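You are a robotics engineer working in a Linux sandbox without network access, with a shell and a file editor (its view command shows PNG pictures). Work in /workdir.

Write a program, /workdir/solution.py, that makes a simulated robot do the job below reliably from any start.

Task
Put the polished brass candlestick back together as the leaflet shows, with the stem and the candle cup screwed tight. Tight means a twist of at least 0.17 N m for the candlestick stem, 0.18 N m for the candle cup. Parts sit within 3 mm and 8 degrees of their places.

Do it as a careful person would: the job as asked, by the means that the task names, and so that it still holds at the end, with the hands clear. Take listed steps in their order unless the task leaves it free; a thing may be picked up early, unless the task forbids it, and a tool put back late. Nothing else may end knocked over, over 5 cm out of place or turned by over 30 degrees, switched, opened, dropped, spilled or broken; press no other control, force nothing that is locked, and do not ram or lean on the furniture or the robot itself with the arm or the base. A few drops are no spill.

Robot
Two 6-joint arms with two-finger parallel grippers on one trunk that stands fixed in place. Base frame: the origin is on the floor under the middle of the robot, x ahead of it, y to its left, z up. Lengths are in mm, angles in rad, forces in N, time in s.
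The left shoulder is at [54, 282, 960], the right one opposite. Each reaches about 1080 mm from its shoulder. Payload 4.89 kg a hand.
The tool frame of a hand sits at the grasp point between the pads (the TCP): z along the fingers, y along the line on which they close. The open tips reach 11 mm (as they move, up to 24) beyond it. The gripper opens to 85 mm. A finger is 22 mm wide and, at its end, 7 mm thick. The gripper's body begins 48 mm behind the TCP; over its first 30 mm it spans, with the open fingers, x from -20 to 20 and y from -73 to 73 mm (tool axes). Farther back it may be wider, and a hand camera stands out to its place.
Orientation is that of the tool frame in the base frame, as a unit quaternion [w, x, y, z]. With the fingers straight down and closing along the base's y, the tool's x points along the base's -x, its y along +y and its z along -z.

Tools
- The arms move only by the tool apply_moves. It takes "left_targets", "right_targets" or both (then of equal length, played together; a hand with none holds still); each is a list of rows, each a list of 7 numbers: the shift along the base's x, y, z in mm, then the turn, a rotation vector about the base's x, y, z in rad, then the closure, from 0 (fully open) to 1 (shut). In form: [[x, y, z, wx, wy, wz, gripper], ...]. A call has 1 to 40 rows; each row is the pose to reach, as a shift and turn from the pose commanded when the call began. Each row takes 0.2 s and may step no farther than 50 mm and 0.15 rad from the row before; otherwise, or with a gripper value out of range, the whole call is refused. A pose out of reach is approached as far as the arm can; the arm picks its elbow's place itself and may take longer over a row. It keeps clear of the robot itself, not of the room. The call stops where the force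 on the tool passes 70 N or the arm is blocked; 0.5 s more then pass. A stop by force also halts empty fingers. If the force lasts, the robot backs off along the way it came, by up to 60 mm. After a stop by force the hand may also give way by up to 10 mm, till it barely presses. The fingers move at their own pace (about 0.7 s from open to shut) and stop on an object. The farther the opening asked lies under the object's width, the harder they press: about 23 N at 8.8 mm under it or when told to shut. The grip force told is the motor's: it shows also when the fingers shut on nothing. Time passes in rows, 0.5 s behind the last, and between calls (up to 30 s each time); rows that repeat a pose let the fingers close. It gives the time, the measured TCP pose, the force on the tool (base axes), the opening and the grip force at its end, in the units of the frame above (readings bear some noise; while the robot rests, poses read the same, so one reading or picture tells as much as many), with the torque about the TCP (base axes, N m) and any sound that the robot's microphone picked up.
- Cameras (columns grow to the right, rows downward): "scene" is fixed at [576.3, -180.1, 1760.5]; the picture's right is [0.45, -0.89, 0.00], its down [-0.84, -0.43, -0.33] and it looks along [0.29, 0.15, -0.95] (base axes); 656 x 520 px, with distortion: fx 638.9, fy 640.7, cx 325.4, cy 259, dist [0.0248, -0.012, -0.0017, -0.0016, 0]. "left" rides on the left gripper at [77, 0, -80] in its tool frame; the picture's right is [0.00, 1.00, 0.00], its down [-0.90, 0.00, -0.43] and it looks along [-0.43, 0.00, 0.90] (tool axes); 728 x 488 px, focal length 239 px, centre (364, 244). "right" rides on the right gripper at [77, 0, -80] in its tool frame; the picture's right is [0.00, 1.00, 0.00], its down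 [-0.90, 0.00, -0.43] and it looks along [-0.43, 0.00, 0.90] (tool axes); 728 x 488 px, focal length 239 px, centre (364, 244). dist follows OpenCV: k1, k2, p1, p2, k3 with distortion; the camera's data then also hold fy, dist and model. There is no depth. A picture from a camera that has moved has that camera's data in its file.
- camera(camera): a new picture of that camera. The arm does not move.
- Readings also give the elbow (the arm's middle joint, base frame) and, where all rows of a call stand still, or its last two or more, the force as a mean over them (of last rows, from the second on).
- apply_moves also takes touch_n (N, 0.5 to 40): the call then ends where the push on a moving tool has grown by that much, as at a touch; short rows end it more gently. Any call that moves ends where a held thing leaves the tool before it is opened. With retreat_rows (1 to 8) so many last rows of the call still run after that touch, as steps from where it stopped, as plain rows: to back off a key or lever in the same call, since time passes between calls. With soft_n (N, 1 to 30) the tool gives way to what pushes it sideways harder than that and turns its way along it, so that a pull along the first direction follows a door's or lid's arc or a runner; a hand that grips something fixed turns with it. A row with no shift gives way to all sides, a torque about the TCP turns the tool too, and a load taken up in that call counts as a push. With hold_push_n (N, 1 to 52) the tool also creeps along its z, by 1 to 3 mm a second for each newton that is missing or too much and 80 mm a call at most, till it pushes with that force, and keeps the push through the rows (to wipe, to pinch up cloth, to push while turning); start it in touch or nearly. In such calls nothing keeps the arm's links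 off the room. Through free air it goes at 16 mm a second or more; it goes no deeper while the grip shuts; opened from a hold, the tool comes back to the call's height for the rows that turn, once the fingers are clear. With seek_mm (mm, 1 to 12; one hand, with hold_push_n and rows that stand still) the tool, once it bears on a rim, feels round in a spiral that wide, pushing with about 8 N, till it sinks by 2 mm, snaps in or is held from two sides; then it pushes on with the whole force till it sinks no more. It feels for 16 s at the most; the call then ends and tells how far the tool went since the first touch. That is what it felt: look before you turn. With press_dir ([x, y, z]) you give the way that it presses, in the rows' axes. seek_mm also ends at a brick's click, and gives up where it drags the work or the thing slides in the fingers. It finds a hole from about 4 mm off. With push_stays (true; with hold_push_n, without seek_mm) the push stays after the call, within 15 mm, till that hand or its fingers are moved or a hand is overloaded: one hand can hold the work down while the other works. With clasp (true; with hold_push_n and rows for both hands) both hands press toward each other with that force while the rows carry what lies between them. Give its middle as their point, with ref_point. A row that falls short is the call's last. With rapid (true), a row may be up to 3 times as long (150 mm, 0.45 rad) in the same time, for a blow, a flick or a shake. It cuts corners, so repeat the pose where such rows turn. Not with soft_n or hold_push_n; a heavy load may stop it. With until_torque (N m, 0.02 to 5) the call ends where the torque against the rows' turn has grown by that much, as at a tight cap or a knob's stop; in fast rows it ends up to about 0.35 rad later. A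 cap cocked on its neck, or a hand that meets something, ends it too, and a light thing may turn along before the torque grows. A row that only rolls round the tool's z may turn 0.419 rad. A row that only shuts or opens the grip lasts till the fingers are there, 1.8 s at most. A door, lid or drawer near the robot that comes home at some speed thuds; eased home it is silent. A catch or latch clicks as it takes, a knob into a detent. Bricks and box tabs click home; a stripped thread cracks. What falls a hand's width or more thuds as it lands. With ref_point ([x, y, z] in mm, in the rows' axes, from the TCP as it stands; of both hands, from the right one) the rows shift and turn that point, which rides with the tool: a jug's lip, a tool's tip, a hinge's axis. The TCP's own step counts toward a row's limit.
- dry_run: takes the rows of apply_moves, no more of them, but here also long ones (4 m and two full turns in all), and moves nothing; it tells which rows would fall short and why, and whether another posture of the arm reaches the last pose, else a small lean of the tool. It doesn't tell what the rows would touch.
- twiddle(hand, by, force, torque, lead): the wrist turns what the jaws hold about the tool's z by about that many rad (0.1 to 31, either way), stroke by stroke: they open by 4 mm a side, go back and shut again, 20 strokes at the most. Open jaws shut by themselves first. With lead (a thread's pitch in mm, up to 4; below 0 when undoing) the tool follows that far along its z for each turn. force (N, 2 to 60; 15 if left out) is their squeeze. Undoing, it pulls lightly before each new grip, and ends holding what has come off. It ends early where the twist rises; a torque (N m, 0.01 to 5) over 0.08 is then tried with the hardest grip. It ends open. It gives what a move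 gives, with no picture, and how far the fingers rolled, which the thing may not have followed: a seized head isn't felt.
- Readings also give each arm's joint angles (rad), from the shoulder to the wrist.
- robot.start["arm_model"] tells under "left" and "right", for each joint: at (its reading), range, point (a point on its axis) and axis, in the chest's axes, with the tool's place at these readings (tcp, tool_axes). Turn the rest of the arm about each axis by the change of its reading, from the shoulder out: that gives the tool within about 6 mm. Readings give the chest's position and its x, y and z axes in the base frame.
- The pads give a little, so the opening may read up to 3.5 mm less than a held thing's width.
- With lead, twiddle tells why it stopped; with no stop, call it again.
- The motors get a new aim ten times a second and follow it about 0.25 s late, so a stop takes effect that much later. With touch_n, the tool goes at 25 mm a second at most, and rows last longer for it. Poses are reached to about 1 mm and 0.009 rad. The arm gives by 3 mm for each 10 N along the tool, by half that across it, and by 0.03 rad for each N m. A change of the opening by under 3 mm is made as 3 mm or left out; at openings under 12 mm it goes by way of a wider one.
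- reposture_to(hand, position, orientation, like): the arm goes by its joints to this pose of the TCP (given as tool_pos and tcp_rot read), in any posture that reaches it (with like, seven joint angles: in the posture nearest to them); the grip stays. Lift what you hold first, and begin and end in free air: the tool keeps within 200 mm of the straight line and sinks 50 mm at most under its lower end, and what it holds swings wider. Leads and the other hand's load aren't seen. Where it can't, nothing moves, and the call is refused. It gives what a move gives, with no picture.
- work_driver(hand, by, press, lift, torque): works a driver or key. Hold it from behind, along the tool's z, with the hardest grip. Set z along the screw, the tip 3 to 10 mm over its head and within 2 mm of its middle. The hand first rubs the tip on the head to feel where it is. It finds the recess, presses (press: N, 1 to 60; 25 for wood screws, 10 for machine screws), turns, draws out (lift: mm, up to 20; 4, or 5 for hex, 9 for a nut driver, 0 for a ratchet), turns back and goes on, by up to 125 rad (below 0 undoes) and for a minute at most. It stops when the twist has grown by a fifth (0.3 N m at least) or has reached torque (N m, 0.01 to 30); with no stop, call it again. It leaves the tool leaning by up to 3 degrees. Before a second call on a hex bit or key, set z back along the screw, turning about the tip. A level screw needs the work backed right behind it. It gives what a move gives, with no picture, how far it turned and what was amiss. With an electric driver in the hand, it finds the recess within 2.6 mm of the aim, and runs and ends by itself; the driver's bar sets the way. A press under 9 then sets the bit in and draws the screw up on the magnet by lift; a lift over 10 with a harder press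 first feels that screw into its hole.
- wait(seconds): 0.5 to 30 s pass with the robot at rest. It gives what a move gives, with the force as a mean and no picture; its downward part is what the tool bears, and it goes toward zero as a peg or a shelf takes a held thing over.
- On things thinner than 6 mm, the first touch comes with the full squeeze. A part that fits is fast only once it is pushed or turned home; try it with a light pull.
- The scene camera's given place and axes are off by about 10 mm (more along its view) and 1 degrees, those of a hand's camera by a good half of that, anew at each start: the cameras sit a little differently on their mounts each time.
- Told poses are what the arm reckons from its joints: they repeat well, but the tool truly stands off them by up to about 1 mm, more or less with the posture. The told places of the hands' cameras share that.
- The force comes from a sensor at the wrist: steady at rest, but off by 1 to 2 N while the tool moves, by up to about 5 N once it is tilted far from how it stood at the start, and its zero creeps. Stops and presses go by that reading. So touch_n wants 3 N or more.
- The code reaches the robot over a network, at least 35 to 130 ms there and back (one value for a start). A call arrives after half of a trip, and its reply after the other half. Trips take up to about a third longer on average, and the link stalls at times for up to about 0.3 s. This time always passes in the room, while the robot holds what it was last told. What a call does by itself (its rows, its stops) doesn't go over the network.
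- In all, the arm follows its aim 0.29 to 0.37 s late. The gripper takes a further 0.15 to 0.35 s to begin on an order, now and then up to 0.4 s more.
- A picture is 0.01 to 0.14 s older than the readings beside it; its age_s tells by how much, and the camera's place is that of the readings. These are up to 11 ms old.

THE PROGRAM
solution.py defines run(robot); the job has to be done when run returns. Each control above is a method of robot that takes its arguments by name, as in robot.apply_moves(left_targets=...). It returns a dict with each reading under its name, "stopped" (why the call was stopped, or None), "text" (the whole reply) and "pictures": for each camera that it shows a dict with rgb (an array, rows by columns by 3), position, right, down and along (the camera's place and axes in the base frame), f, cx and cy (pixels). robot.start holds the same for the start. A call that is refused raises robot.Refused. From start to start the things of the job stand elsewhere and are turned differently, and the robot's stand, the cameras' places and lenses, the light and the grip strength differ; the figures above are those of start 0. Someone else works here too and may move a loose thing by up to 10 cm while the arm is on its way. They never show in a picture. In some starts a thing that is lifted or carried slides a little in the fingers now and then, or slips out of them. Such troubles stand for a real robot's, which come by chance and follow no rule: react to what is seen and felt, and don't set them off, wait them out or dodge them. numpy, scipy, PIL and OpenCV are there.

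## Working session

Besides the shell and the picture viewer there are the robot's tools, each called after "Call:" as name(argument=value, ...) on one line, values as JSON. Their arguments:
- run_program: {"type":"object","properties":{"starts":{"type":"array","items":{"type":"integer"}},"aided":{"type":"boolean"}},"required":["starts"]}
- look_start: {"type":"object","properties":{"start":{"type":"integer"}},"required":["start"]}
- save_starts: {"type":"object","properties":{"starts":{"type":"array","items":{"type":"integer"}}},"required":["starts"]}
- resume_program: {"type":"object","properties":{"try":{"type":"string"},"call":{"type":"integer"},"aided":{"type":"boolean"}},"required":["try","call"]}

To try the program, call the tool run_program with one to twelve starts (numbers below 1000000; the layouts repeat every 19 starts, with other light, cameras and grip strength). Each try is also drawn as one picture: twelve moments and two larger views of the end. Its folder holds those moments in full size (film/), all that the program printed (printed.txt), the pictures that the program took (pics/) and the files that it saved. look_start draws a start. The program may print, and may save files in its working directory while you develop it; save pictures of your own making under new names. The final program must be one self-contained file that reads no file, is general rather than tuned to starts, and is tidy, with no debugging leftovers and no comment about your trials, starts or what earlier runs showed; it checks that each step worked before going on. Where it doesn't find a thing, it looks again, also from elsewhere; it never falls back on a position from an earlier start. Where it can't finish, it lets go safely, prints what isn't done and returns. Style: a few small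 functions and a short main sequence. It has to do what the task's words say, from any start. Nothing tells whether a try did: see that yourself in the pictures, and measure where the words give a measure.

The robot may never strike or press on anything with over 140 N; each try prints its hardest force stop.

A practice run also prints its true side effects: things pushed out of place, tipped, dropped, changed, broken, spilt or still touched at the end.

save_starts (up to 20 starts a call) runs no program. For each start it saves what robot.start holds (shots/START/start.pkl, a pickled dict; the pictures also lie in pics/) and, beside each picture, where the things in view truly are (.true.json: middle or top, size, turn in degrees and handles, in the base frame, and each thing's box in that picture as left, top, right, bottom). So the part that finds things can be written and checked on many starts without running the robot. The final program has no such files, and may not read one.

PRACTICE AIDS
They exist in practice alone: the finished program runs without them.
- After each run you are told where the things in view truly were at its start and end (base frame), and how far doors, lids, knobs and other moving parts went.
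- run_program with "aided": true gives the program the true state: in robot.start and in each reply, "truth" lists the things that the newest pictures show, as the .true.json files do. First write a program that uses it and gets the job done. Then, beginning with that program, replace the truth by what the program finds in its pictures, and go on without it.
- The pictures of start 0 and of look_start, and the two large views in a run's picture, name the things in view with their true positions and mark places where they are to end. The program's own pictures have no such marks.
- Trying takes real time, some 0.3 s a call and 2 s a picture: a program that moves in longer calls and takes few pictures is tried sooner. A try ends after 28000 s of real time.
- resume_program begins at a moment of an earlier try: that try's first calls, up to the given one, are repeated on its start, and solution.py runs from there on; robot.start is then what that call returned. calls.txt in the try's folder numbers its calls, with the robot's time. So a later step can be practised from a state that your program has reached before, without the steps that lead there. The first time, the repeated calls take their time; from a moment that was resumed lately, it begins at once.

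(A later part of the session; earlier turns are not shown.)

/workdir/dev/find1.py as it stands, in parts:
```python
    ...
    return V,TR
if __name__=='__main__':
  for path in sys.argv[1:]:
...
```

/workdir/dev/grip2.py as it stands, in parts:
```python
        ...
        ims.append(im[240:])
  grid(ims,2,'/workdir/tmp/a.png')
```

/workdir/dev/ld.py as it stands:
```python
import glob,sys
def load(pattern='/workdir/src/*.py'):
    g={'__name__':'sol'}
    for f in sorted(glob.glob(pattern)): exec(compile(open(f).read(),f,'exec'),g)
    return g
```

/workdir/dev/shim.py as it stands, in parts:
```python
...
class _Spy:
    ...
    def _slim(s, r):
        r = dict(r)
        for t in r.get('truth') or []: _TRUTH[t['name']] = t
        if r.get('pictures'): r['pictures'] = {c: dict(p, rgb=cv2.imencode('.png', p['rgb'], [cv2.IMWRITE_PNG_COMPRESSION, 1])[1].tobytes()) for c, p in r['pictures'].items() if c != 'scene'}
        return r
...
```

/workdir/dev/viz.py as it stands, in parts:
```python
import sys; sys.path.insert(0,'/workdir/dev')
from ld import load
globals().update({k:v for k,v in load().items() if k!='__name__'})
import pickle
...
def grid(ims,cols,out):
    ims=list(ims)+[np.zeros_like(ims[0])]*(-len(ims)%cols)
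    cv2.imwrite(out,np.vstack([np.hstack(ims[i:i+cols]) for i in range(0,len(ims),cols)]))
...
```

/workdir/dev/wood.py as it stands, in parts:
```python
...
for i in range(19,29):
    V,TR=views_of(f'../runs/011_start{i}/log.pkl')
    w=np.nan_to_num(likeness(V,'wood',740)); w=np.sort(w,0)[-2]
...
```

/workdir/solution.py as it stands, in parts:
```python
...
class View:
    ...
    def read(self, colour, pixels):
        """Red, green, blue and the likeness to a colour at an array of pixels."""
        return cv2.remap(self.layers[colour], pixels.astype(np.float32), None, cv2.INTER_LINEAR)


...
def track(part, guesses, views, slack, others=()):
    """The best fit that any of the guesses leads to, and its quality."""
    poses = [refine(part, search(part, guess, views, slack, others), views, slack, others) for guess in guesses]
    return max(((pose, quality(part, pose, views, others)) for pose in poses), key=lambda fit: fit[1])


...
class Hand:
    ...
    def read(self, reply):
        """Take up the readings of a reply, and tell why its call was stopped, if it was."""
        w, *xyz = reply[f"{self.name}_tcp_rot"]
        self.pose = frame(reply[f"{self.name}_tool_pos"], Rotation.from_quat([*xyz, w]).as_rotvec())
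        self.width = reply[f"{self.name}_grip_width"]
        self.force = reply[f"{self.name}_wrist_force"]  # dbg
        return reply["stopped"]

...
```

```bash
cd /workdir && cat runs/012_start13/dbg.txt | cut -c1-230
```

```text
 16  find foot [0.66 0.36 0.33 0.5 0.65] <743.7 -35.1 739.7 y0 t0.0> 0.66 ERR[-0.3 -0.1 -0.3] t0 y210
 16  find screen [0.7 0.26 0 0.23 0] <755.0 -335.3 747.4 y-0 t4.2> 0.67 ERR[-0.1 -0.3 -0.6] t4 y0
 16  find stem [0.72 0.35 0.28 0.28 0.31] <766.8 315.3 747.6 y0 t0.0> 0.72 ERR[-0.2 0.3 -0.4] t0 y6
 16  find pan [0.66 0.43 0.3 0.25 0.21] <612.5 347.4 748.0 y0 t0.0> 0.67 ERR[-0.5 -0.6 0.5] t0 y195
 16  find candle [0.25 0.7 0.35 0.1 0.27] <778.4 205.9 747.8 y0 t0.0> 0.70 ERR[0.4 -0.1 0.2] t0 y6
 16  find collar [0.67 0.39 0.53 0.25 0.4] <694.4 341.9 747.8 y0 t0.0> 0.67 ERR[-0.6 -0.1 -0.2] t0 y-32
 16  find cup [0.72 0.43 0.39 0.41 0.2] <702.4 -357.0 747.7 y0 t0.0> 0.72 ERR[-0.6 -0.0 -0.3] t0 y6
 16  find bracket [0.67 0.21 0.39 0.3 0.29] <617.8 -301.5 748.0 y13 t0.0> 0.68 ERR[-0.9 -0.1 -0.0] t0 y13
 16 foot goal [744 -35.1] [744 -36]
 16  plan collar left 1.73 45 69 <694.4 341.9 771.5 y-30 t0.0>
 18  look collar <694.3 341.5 750.2 y0 t7.1> 0.61 0.64 ERR[-1.2 0.0 2.1] t0 y-32
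 20  look collar <693.9 342.0 749.0 y-0 t0.4> 0.64 0.69 ERR[-1.1 0.1 1.0] t0 y-32
 23  width 46.10 [0.2, 0.2, 0.4]
 30   stack <744.1 -35.3 739.3 y0 t0.0> 0.63 ERR[0.1 -0.3 -0.7] t0 y210
 30    reg [0.05 0.02 0.1]
 30    reg [-0.15 -0 -0]
 30   load collar <744.6 -34.7 844.5 y0 t1.4> 0.62 [0.74 0.35 -1.96 0.21 1.46 -0.01] ERR[-0.2 0.3 -0.5] t0 y-36
 33   stack <744.3 -35.3 739.3 y0 t0.0> 0.63 ERR[0.3 -0.3 -0.7] t0 y210
 33    reg [0.03 0.05 0.36]
 33    reg [-0.26 -0 -0.1]
 33   load collar <744.3 -35.2 806.5 y-1 t0.3> 0.61 [0.04 0.01 -0.29 -0.04 -0.29 -0.75] ERR[0.2 -0.2 -0.5] t1 y-36
 35    stop left stopped in row 17 (left hand): the force on the tool changed by as much as was asked; the  [743 -34.8 805] [0.2, 0.2, 0.7]
 35   rest -0.05 [0.2, 0.2, 0.7]
 39   stack <744.3 -35.2 739.4 y0 t0.0> 0.64 ERR[0.3 -0.2 -0.6] t0 y210
 39    reg [-0.03 0.06 0.16]
 39    reg [-0.19 -0.13 -0.18]
 39   seen collar <744.3 -35.5 779.3 y0 t1.1> 0.51 [-0.02 -0.21 0.01 -0.28 1.01 0] ERR[0.4 -0.5 -0.7] t0 y-35
 39  plan stem left 2.26 23 47 <766.8 315.3 812.3 y-30 t0.0>
 43  look stem <766.9 315.1 747.8 y0 t0.0> 0.68 0.68 ERR[-0.1 0.1 -0.2] t0 y6
 45  look stem <766.7 315.2 748.0 y0 t0.0> 0.69 0.67 ERR[-0.3 0.2 0.0] t0 y6
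 48  width 23.30 [0.4, 0.5, 0.8]
 55   stack <744.1 -35.6 739.4 y0 t0.0> 0.64 ERR[0.1 -0.6 -0.6] t0 y210
 55    reg [0.11 -0.03 0.18]
 55    reg [-0.31 0.24 -0.1]
 55   load stem <744.7 -35.2 827.2 y-1 t0.4> 0.64 [-0.08 0.02 -19.1 -0.39 -0.25 -0.96] ERR[-0.4 0.1 -0.8] t0 y10
 58   stack <744.1 -35.4 739.5 y0 t0.0> 0.64 ERR[0.1 -0.4 -0.5] t0 y210
 58    reg [0.07 0.03 0.32]
 58    reg [-0.26 0.16 -0.14]
 58   load stem <744.3 -35.1 806.9 y-0 t0.2> 0.62 [-0.17 -0.07 0 0.01 0.2 0.13] ERR[-0.8 -0.3 -0.1] t0 y11
 60    stop left stopped in row 9 (left hand): the force on the tool changed by as much as was asked; the c [745 -36 881] [0.4, 0.0, 0.4]
 60   rest 6.15 [0.4, 0.0, 0.4]
 64   stack <744.1 -35.4 739.5 y0 t0.0> 0.65 ERR[0.1 -0.4 -0.5] t0 y210
 64    reg [0.11 -0.03 0.21]
 64    reg [-0.26 0.19 -0.11]
 64   seen stem <743.7 -35.3 796.7 y-0 t0.0> 0.61 [-0.34 0.12 0.13 0.01 0.03 -0] ERR[-0.2 -0.3 -0.3] t0 y14
 68   twiddle None <743.8 -35.3 858.8 y-154 t0.9> [0.0, 0.2, -0.2] 35.30 ['time_s: 194.8', 'left_tool_pos: [743.8, -35.3, 858.8]', 'left_tcp_rot: [0.008, 0.974, 0.227, 0.001]']
 69   twiddle the twist at the wrist rose to the torque asked for <744.0 -35.0 856.3 y45 t0.6> [-0.1, 0.2, 0.1] 35.30 ['time_s: 251.6', 'left_tool_pos: [744.0, -35.0, 856.3]', 'left_tcp_rot: [-0.004, -0.386, 0.922, -0.003]']
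 75   stack <744.0 -35.7 739.5 y0 t0.0> 0.65 ERR[0.0 -0.7 -0.5] t0 y210
 75    reg [-0.02 0.02 0.24]
 75    reg [0.01 0.06 -0.08]
 75   seen stem <743.7 -35.4 791.6 y-0 t0.1> 0.62 [-0.32 0.03 0.07 0.12 -0.05 0] ERR[-0.3 -0.5 -0.4] t0 y2
 75  plan bracket right 3.20 7.40 31.40 <643.1 -295.7 774.6 y13 t0.0>
 78  look bracket <617.9 -301.8 747.5 y13 t0.0> 0.66 0.66 ERR[-0.8 -0.3 -0.5] t0 y13
 80  look bracket <618.1 -301.7 747.6 y13 t0.0> 0.69 0.68 ERR[-0.6 -0.2 -0.4] t0 y13
 83  width 7.90 [-0.6, -0.7, 1.4]
 89   stack <744.0 -35.2 740.0 y0 t0.0> 0.63 ERR[-0.0 -0.2 0.0] t0 y210
 89    reg [0.36 -0.36 -0.46]
 89    reg [-0.65 0.01 0.72]
 89   load bracket <743.1 -35.6 938.7 y4 t1.4> 0.66 [0.45 0.32 0.1 0.64 0.74 0.11] ERR[0.2 -0.2 -0.7] t0 y5
 92   stack <743.9 -35.2 740.6 y0 t0.0> 0.63 ERR[-0.1 -0.2 0.6] t0 y210
 92    reg [0.44 -0.3 -0.65]
 92    reg [-0.33 -0.01 0.43]
 92   load bracket <744.7 -35.1 899.0 y4 t0.6> 0.69 [-0.26 -0.03 0.15 -0.25 -0.17 -0.09] ERR[0.4 0.3 -0.8] t1 y4
 95   stack <743.8 -35.3 740.5 y0 t0.0> 0.62 ERR[-0.2 -0.3 0.5] t0 y210
 95    reg [0.51 -0.21 -0.64]
 95    reg [-0.54 -0.05 0.45]
 95   load bracket <743.6 -35.0 899.6 y4 t0.1> 0.68 [0.1 0.08 0.11 0.09 0.16 0.17] ERR[0.4 0.3 -0.4] t1 y4
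 97   rest -1.21 [-0.2, -0.1, 3.7]
101   stack <743.9 -35.5 740.3 y0 t0.0> 0.61 ERR[-0.1 -0.5 0.3] t0 y210
101    reg [0.49 -0.13 -0.36]
101    reg [-0.54 -0.04 0.51]
101   seen bracket <743.2 -35.5 868.5 y5 t7.1> 0.70 [-0.67 -0.22 0.97 -0.69 7.05 0.6] ERR[-0.7 0.2 -0.0] t7 y5
101  plan pan left 1.62 57 81 <612.5 347.4 769.4 y-30 t0.0>
104  look pan <612.4 347.3 748.1 y0 t0.0> 0.67 0.67 ERR[-0.6 -0.7 0.6] t0 y195
106  look pan <612.3 347.6 748.2 y0 t0.0> 0.70 0.70 ERR[-0.7 -0.4 0.7] t0 y195
109  width 57.60 [0.2, -0.2, 0.7]
115   stack <743.8 -35.6 739.7 y0 t0.0> 0.63 ERR[-0.2 -0.6 -0.3] t0 y210
115    reg [0.38 -0.11 0.13]
115    reg [-0.25 0.14 -0.19]
115   load pan <742.8 -35.2 938.4 y-1 t1.2> 0.66 [-0.94 0.23 -0.44 -0.71 0.93 -0.6] ERR[-1.1 -0.2 -0.1] t0 y190
118   stack <744.0 -35.4 739.6 y0 t0.0> 0.61 ERR[-0.0 -0.4 -0.4] t0 y210
118    reg [0.18 0.03 0.11]
118    reg [-0.36 -0.04 -0.01]
118   load pan <744.8 -35.6 898.6 y-1 t0.9> 0.65 [0.73 -0.51 -0.39 1 -0.38 -1.11] ERR[-0.3 0.3 -0.9] t1 y191
121   stack <744.1 -35.2 739.4 y0 t0.0> 0.61 ERR[0.1 -0.2 -0.6] t0 y210
121    reg [0.15 -0.03 0.05]
121    reg [-0.39 -0.03 0.05]
121   load pan <744.9 -35.7 898.3 y-0 t0.1> 0.64 [0.1 0.02 -0.03 0.05 -0.03 -0.31] ERR[-0.1 0.3 -0.2] t1 y192
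124   stack <744.0 -35.3 739.6 y0 t0.0> 0.61 ERR[0.0 -0.3 -0.4] t0 y210
124    reg [0.16 0 0.17]
124    reg [-0.38 -0.04 -0.02]
124   load pan <743.9 -35.5 898.9 y-1 t0.0> 0.64 [-0.05 -0 -0.06 0.06 0.07 -0.8] ERR[-0.1 0.5 -0.6] t1 y192
126    stop left stopped in row 13 (left hand): the force on the tool changed by as much as was asked; the  [743 -35 903] [-0.1, 0.1, 0.6]
126   rest -0.44 [-0.1, 0.1, 0.6]
130   stack <744.1 -35.3 739.3 y0 t0.0> 0.62 ERR[0.1 -0.3 -0.7] t0 y210
130    reg [0.25 -0.04 0.09]
130    reg [-0.37 0.04 -0]
130   seen pan <743.6 -35.0 880.0 y-0 t0.4> 0.65 [-0.44 0.35 -0.55 0.11 0.39 -0] ERR[-0.4 0.0 -0.5] t0 y192
130  plan cup right 7.21 30 54 <701.5 -357.0 785.9 y-0 t5.0>
133  look cup <702.8 -357.0 747.9 y0 t0.0> 0.66 0.66 ERR[-0.2 0.0 -0.1] t0 y6
135  look cup <702.5 -357.2 748.0 y0 t0.0> 0.71 0.72 ERR[-0.5 -0.2 -0.0] t0 y6
138  width 30.50 [-0.4, 0.4, 1.4]
144   stack <743.4 -35.1 739.6 y0 t0.0> 0.62 ERR[-0.6 -0.1 -0.4] t0 y210
144    reg [0.71 -0.73 -0.66]
144    reg [-0.61 -0.07 0.45]
144   load cup <744.0 -35.1 938.4 y29 t0.6> 0.66 [-0.26 0.04 -0.03 -0.4 0.92 -0.59] ERR[-0.9 -0.1 0.4] t0 y36
147   stack <743.5 -35.0 739.9 y0 t0.0> 0.62 ERR[-0.5 -0.0 -0.1] t0 y210
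147    reg [0.47 -0.6 -0.46]
147    reg [-0.07 0.13 -0.27]
147   load cup <743.6 -34.7 898.7 y31 t0.1> 0.66 [-0.27 -0.13 0.59 -0.06 -0.13 0.7] ERR[-0.4 -0.7 0.7] t1 y36
149    stop right stopped in row 8 (right hand): the force on the tool changed by as much as was asked; the  [743 -35.9 928] [-1.0, 0.1, 2.0]
149   rest 5.86 [-1.0, 0.1, 2.0]
153   stack <743.4 -34.9 740.0 y0 t0.0> 0.63 ERR[-0.6 0.1 0.0] t0 y210
153    reg [0.55 -0.57 -0.5]
153    reg [-0.39 0.03 -0.07]
153   seen cup <743.1 -35.0 890.3 y30 t1.4> 0.66 [-0.38 0 0.38 0.4 1.38 -0.01] ERR[-0.5 -0.1 0.3] t0 y35
157   twiddle None <743.7 -35.5 925.0 y-108 t0.6> [-0.6, 0.3, 1.0] 44.90 ['time_s: 465.8', 'left_tool_pos: [620.3, 330.1, 1020.5]', 'left_tcp_rot: [0.001, 0.001, 1.0, 0.001]']
158   twiddle the twist at the wrist rose to the torque asked for <743.7 -35.3 922.4 y59 t0.6> [-0.4, 0.0, 0.9] 44.90 ['time_s: 515.5', 'left_tool_pos: [620.3, 330.1, 1020.5]', 'left_tcp_rot: [0.001, 0.001, 1.0, 0.001]']
164   stack <743.6 -35.1 739.9 y0 t0.0> 0.61 ERR[-0.4 -0.1 -0.1] t0 y210
164    reg [0.72 -0.4 -0.34]
164    reg [-0.51 -0.01 -0.1]
164   seen cup <743.6 -35.5 885.3 y30 t0.8> 0.63 [0.08 -0.52 0.43 0.05 0.78 -0] ERR[-0.2 -0.6 0.3] t0 y17
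164  plan candle left 4.45 20 44 <778.4 205.9 812.7 y-30 t0.0>
167  look candle <777.8 205.8 748.3 y0 t0.0> 0.75 0.75 ERR[-0.2 -0.2 0.7] t0 y6
169  look candle <777.8 205.9 748.1 y0 t0.0> 0.80 0.77 ERR[-0.2 -0.1 0.4] t0 y6
172  width 19.70 [0.5, 0.2, 0.5]
178   stack <743.7 -35.6 739.7 y0 t0.0> 0.64 ERR[-0.3 -0.6 -0.3] t0 y210
178    reg [0 -0.05 -0.47]
178    reg [-0.06 0.14 -0.09]
178   load candle <747.7 -36.7 956.8 y1 t3.7> 0.29 [3.52 -1.29 -6.62 -1.68 -3.24 0.6] ERR[1.3 -0.5 -6.9] t0 y6
Traceback (most recent call last):
  File "solution.py", line 927, in run
    try: _run(spy)
         ~~~~^^^^^
  File "solution.py", line 892, in run
    assemble(bench, step)
    ~~~~~~~~^^^^^^^^^^^^^
  File "solution.py", line 864, in assemble
    seat = put_on(bench, hand, step, width)
  File "solution.py", line 811, in put_on
    pose = measure_load(bench, hand)
  File "solution.py", line 794, in measure_load
    raise Trouble(f"the {part.name} does not show in the fingers")
<run_path>.Trouble: the candle does not show in the fingers
```

```bash
cd /workdir/dev && cat > replay.py <<'E'
"""replay(run dir): runs src against a log. Moves are taken from the log whatever is asked (as long as the call names match)."""
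import sys,pickle,glob,os; sys.path.insert(0,'/workdir/dev')
import numpy as np,cv2
from viz import overlay as _ov, grid
class End(BaseException): pass
class Fake:
    replay=1
    class Refused(Exception): pass
    def __init__(s,L): s.L=L; s.i=0; s.start=dict(L[0][2],pictures={})
    def __getattr__(s,name):
        def call(**kw):
            s.i+=1
            if s.i>=len(s.L) or s.L[s.i][0]!=name: print('diverged at',s.i,name); raise End()
            r=dict(s.L[s.i][2])
            if r.get('pictures'): r['pictures']={c:dict(p,rgb=cv2.imdecode(np.frombuffer(p['rgb'],np.uint8),1)) for c,p in r['pictures'].items()}
            return r
        return call
def tracks(run,own=True):
    """all calls of track() in a run: (call, part name, guesses, views, slack, others, pose, fit); cached per run in memory only"""
    g={'__name__':'sol'}
    src=open(run+'/solution.py').read() if own else ''.join(open(f).read() for f in sorted(glob.glob('/workdir/src/*.py'))+['/workdir/dev/shim.py'])
    exec(compile(src,'solution.py','exec'),g); out=[]; tr=g['track']; R=Fake(pickle.load(open(run+'/log.pkl','rb')))
    def spy(part,guesses,views,slack,others=()):
        r=tr(part,guesses,views,slack,others); out.append((R.i,part,guesses,list(views),slack,others,*r)); return r
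    g['track']=spy; os.chdir('/workdir/tmp')
    try: g['run'](R)
    except End: pass
    os.chdir('/workdir/dev')
    return g,out
def rgb(v): return np.clip(v.layers['brass'][...,:3],0,255).astype(np.uint8)
def show(entries,out='/workdir/tmp/a.png',size=400,cols=4,layer=False,margin=12):
    ims=[]
    for i,part,guesses,views,slack,others,pose,fit in entries:
        for v in views:
            ims.append(_ov(rgb(v),v,[(part,pose,others)],size=size,margin=margin,label=f'{i} {part.name} {fit:.2f}'))
            if layer: ims.append(_ov(np.dstack([np.uint8(255*np.clip(v.layers[part.colour][...,3],0,1))]*3),v,[(part,pose,others)],size=size,margin=margin))
    grid(ims,cols,out)
if __name__=='__main__':
    g,T=tracks(os.path.abspath(sys.argv[1])); want=[a.split(':') for a in sys.argv[2:]]
    show([[t for t in T if t[0]==int(i) and t[1].name==n][-1] for i,n in want],layer=len(want)==1)
E
time python replay.py ../runs/012_start13 178:candle | tail -3
```

```text
Traceback (most recent call last):
  File "/workdir/dev/replay.py", line 39, in <module>
    g,T=tracks(os.path.abspath(sys.argv[1])); want=[a.split(':') for a in sys.argv[2:]]
        ~~~~~~^^^^^^^^^^^^^^^^^^^^^^^^^^^^^^
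  File "/workdir/dev/replay.py", line 22, in tracks
    exec(compile(src,'solution.py','exec'),g); out=[]; tr=g['track']; R=Fake(pickle.load(open(run+'/log.pkl','rb')))
                                                                                         ~~~~^^^^^^^^^^^^^^^^^^^^^
FileNotFoundError: [Errno 2] No such file or directory: '/workdir/runs/012_start13/log.pkl'

real	0m0.994s
user	0m0.705s
sys	0m0.171s
```

View /workdir/tmp/a.png

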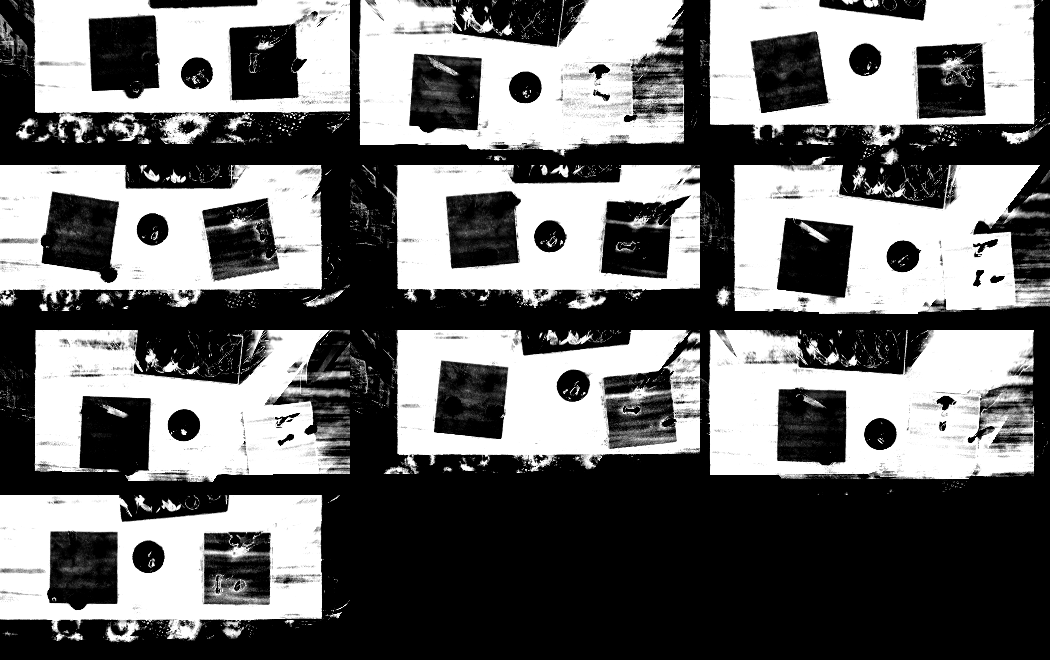

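```bash
cd /workdir && ls -la runs/012_start13 runs/012_start13/pics | head -40; du -sh runs/012_start13 runs/011_start19/log.pkl runs/009_start13/log.pkl; tail -3 runs/012_start13/calls.txt | cut -c1-200; cat runs/012_start13/pics/$(ls runs/012_start13/pics | grep json | tail -1); ls runs/012_start13/pics | tail -4
```

```text
runs/012_start13:
total 1480
drwxr-xr-x  4 agent agent    4096 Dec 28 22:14 .
drwxr-xr-x 33 agent agent    4096 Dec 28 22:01 ..
-rw-r--r--  1 agent agent    3780 Jan  1  1970 calls.txt
-rw-r--r--  1 agent agent    9496 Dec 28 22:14 dbg.txt
drwxr-xr-x  2 agent agent    4096 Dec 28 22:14 film
-rw-r--r--  1 agent agent 1425565 Jan  1  1970 film.png
drwxr-xr-x  2 agent agent    4096 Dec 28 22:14 pics
-rw-r--r--  1 agent agent     301 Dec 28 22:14 printed.txt
-rw-r--r--  1 agent agent   48662 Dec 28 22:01 solution.py

runs/012_start13/pics:
total 30028
drwxr-xr-x 2 agent agent   4096 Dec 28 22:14 .
drwxr-xr-x 4 agent agent   4096 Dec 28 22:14 ..
-rw-r--r-- 1 agent agent    194 Jan  1  1970 000_left.json
-rw-r--r-- 1 agent agent 471731 Jan  1  1970 000_left.png
-rw-r--r-- 1 agent agent    195 Jan  1  1970 000_right.json
-rw-r--r-- 1 agent agent 449418 Jan  1  1970 000_right.png
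-rw-r--r-- 1 agent agent    274 Jan  1  1970 000_scene.json
-rw-r--r-- 1 agent agent 539454 Jan  1  1970 000_scene.png
-rw-r--r-- 1 agent agent    191 Jan  1  1970 002_left.json
-rw-r--r-- 1 agent agent 467455 Jan  1  1970 002_left.png
-rw-r--r-- 1 agent agent    194 Jan  1  1970 005_left.json
-rw-r--r-- 1 agent agent 461550 Jan  1  1970 005_left.png
-rw-r--r-- 1 agent agent    190 Jan  1  1970 007_left.json
-rw-r--r-- 1 agent agent 466605 Jan  1  1970 007_left.png
-rw-r--r-- 1 agent agent    194 Jan  1  1970 009_left.json
-rw-r--r-- 1 agent agent 466839 Jan  1  1970 009_left.png
-rw-r--r-- 1 agent agent    194 Jan  1  1970 012_right.json
-rw-r--r-- 1 agent agent 454707 Jan  1  1970 012_right.png
-rw-r--r-- 1 agent agent    194 Jan  1  1970 014_right.json
-rw-r--r-- 1 agent agent 444148 Jan  1  1970 014_right.png
-rw-r--r-- 1 agent agent    195 Jan  1  1970 017_right.json
-rw-r--r-- 1 agent agent 446611 Jan  1  1970 017_right.png
-rw-r--r-- 1 agent agent    193 Jan  1  1970 019_right.json
-rw-r--r-- 1 agent agent 439635 Jan  1  1970 019_right.png
-rw-r--r-- 1 agent agent    194 Jan  1  1970 022_left.json
-rw-r--r-- 1 agent agent 467772 Jan  1  1970 022_left.png
34M	runs/012_start13
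4.0M	runs/011_start19/log.pkl
15M	runs/009_start13/log.pkl
176 552.3 s apply_moves
177 552.4 s camera
178 552.6 s camera
{"position": [640.9, -256.1, 1031.8], "right": [-0.906, 0.4232, -0.0038], "down": [0.2063, 0.4495, 0.8691], "along": [0.3695, 0.7866, -0.4946], "f": 238.7, "cx": 364.0, "cy": 244.0, "age_s": 0.111}206_left.json
206_left.png
207_right.json
207_right.png
```

```bash
cd /workdir && python - <<'E'
s=open('dev/shim.py').read()
s=s.replace("dict(p, rgb=cv2.imencode('.png', p['rgb'], [cv2.IMWRITE_PNG_COMPRESSION, 1])[1].tobytes())","dict(p, rgb=None)")
open('dev/shim.py','w').write(s)
s=open('dev/replay.py').read()
s=s.replace("def __init__(s,L): s.L=L; s.i=0; s.start=dict(L[0][2],pictures={})","""def __init__(s,run):
        s.L=L=pickle.load(open(run+'/log.pkl','rb')); s.i=0; s.start=dict(L[0][2],pictures={})
        files=sorted(glob.glob(run+'/pics/*.png'),key=lambda f:int(os.path.basename(f).split('_')[0])); calls=[i for i,e in enumerate(L) if e[0]=='camera']
        s.files=dict(zip(calls,files[len(files)-len(calls):]))""")
s=s.replace("rgb=cv2.imdecode(np.frombuffer(p['rgb'],np.uint8),1))","rgb=cv2.imread(s.files[s.i])[...,::-1].copy())")
s=s.replace("R=Fake(pickle.load(open(run+'/log.pkl','rb')))","R=Fake(run)")
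open('dev/replay.py','w').write(s)
import cv2,numpy as np
cv2.imwrite('tmp/a.png',np.hstack([cv2.imread('runs/012_start13/pics/206_left.png'),cv2.imread('runs/012_start13/pics/207_right.png')]))
E
```

```text
(no output)
```

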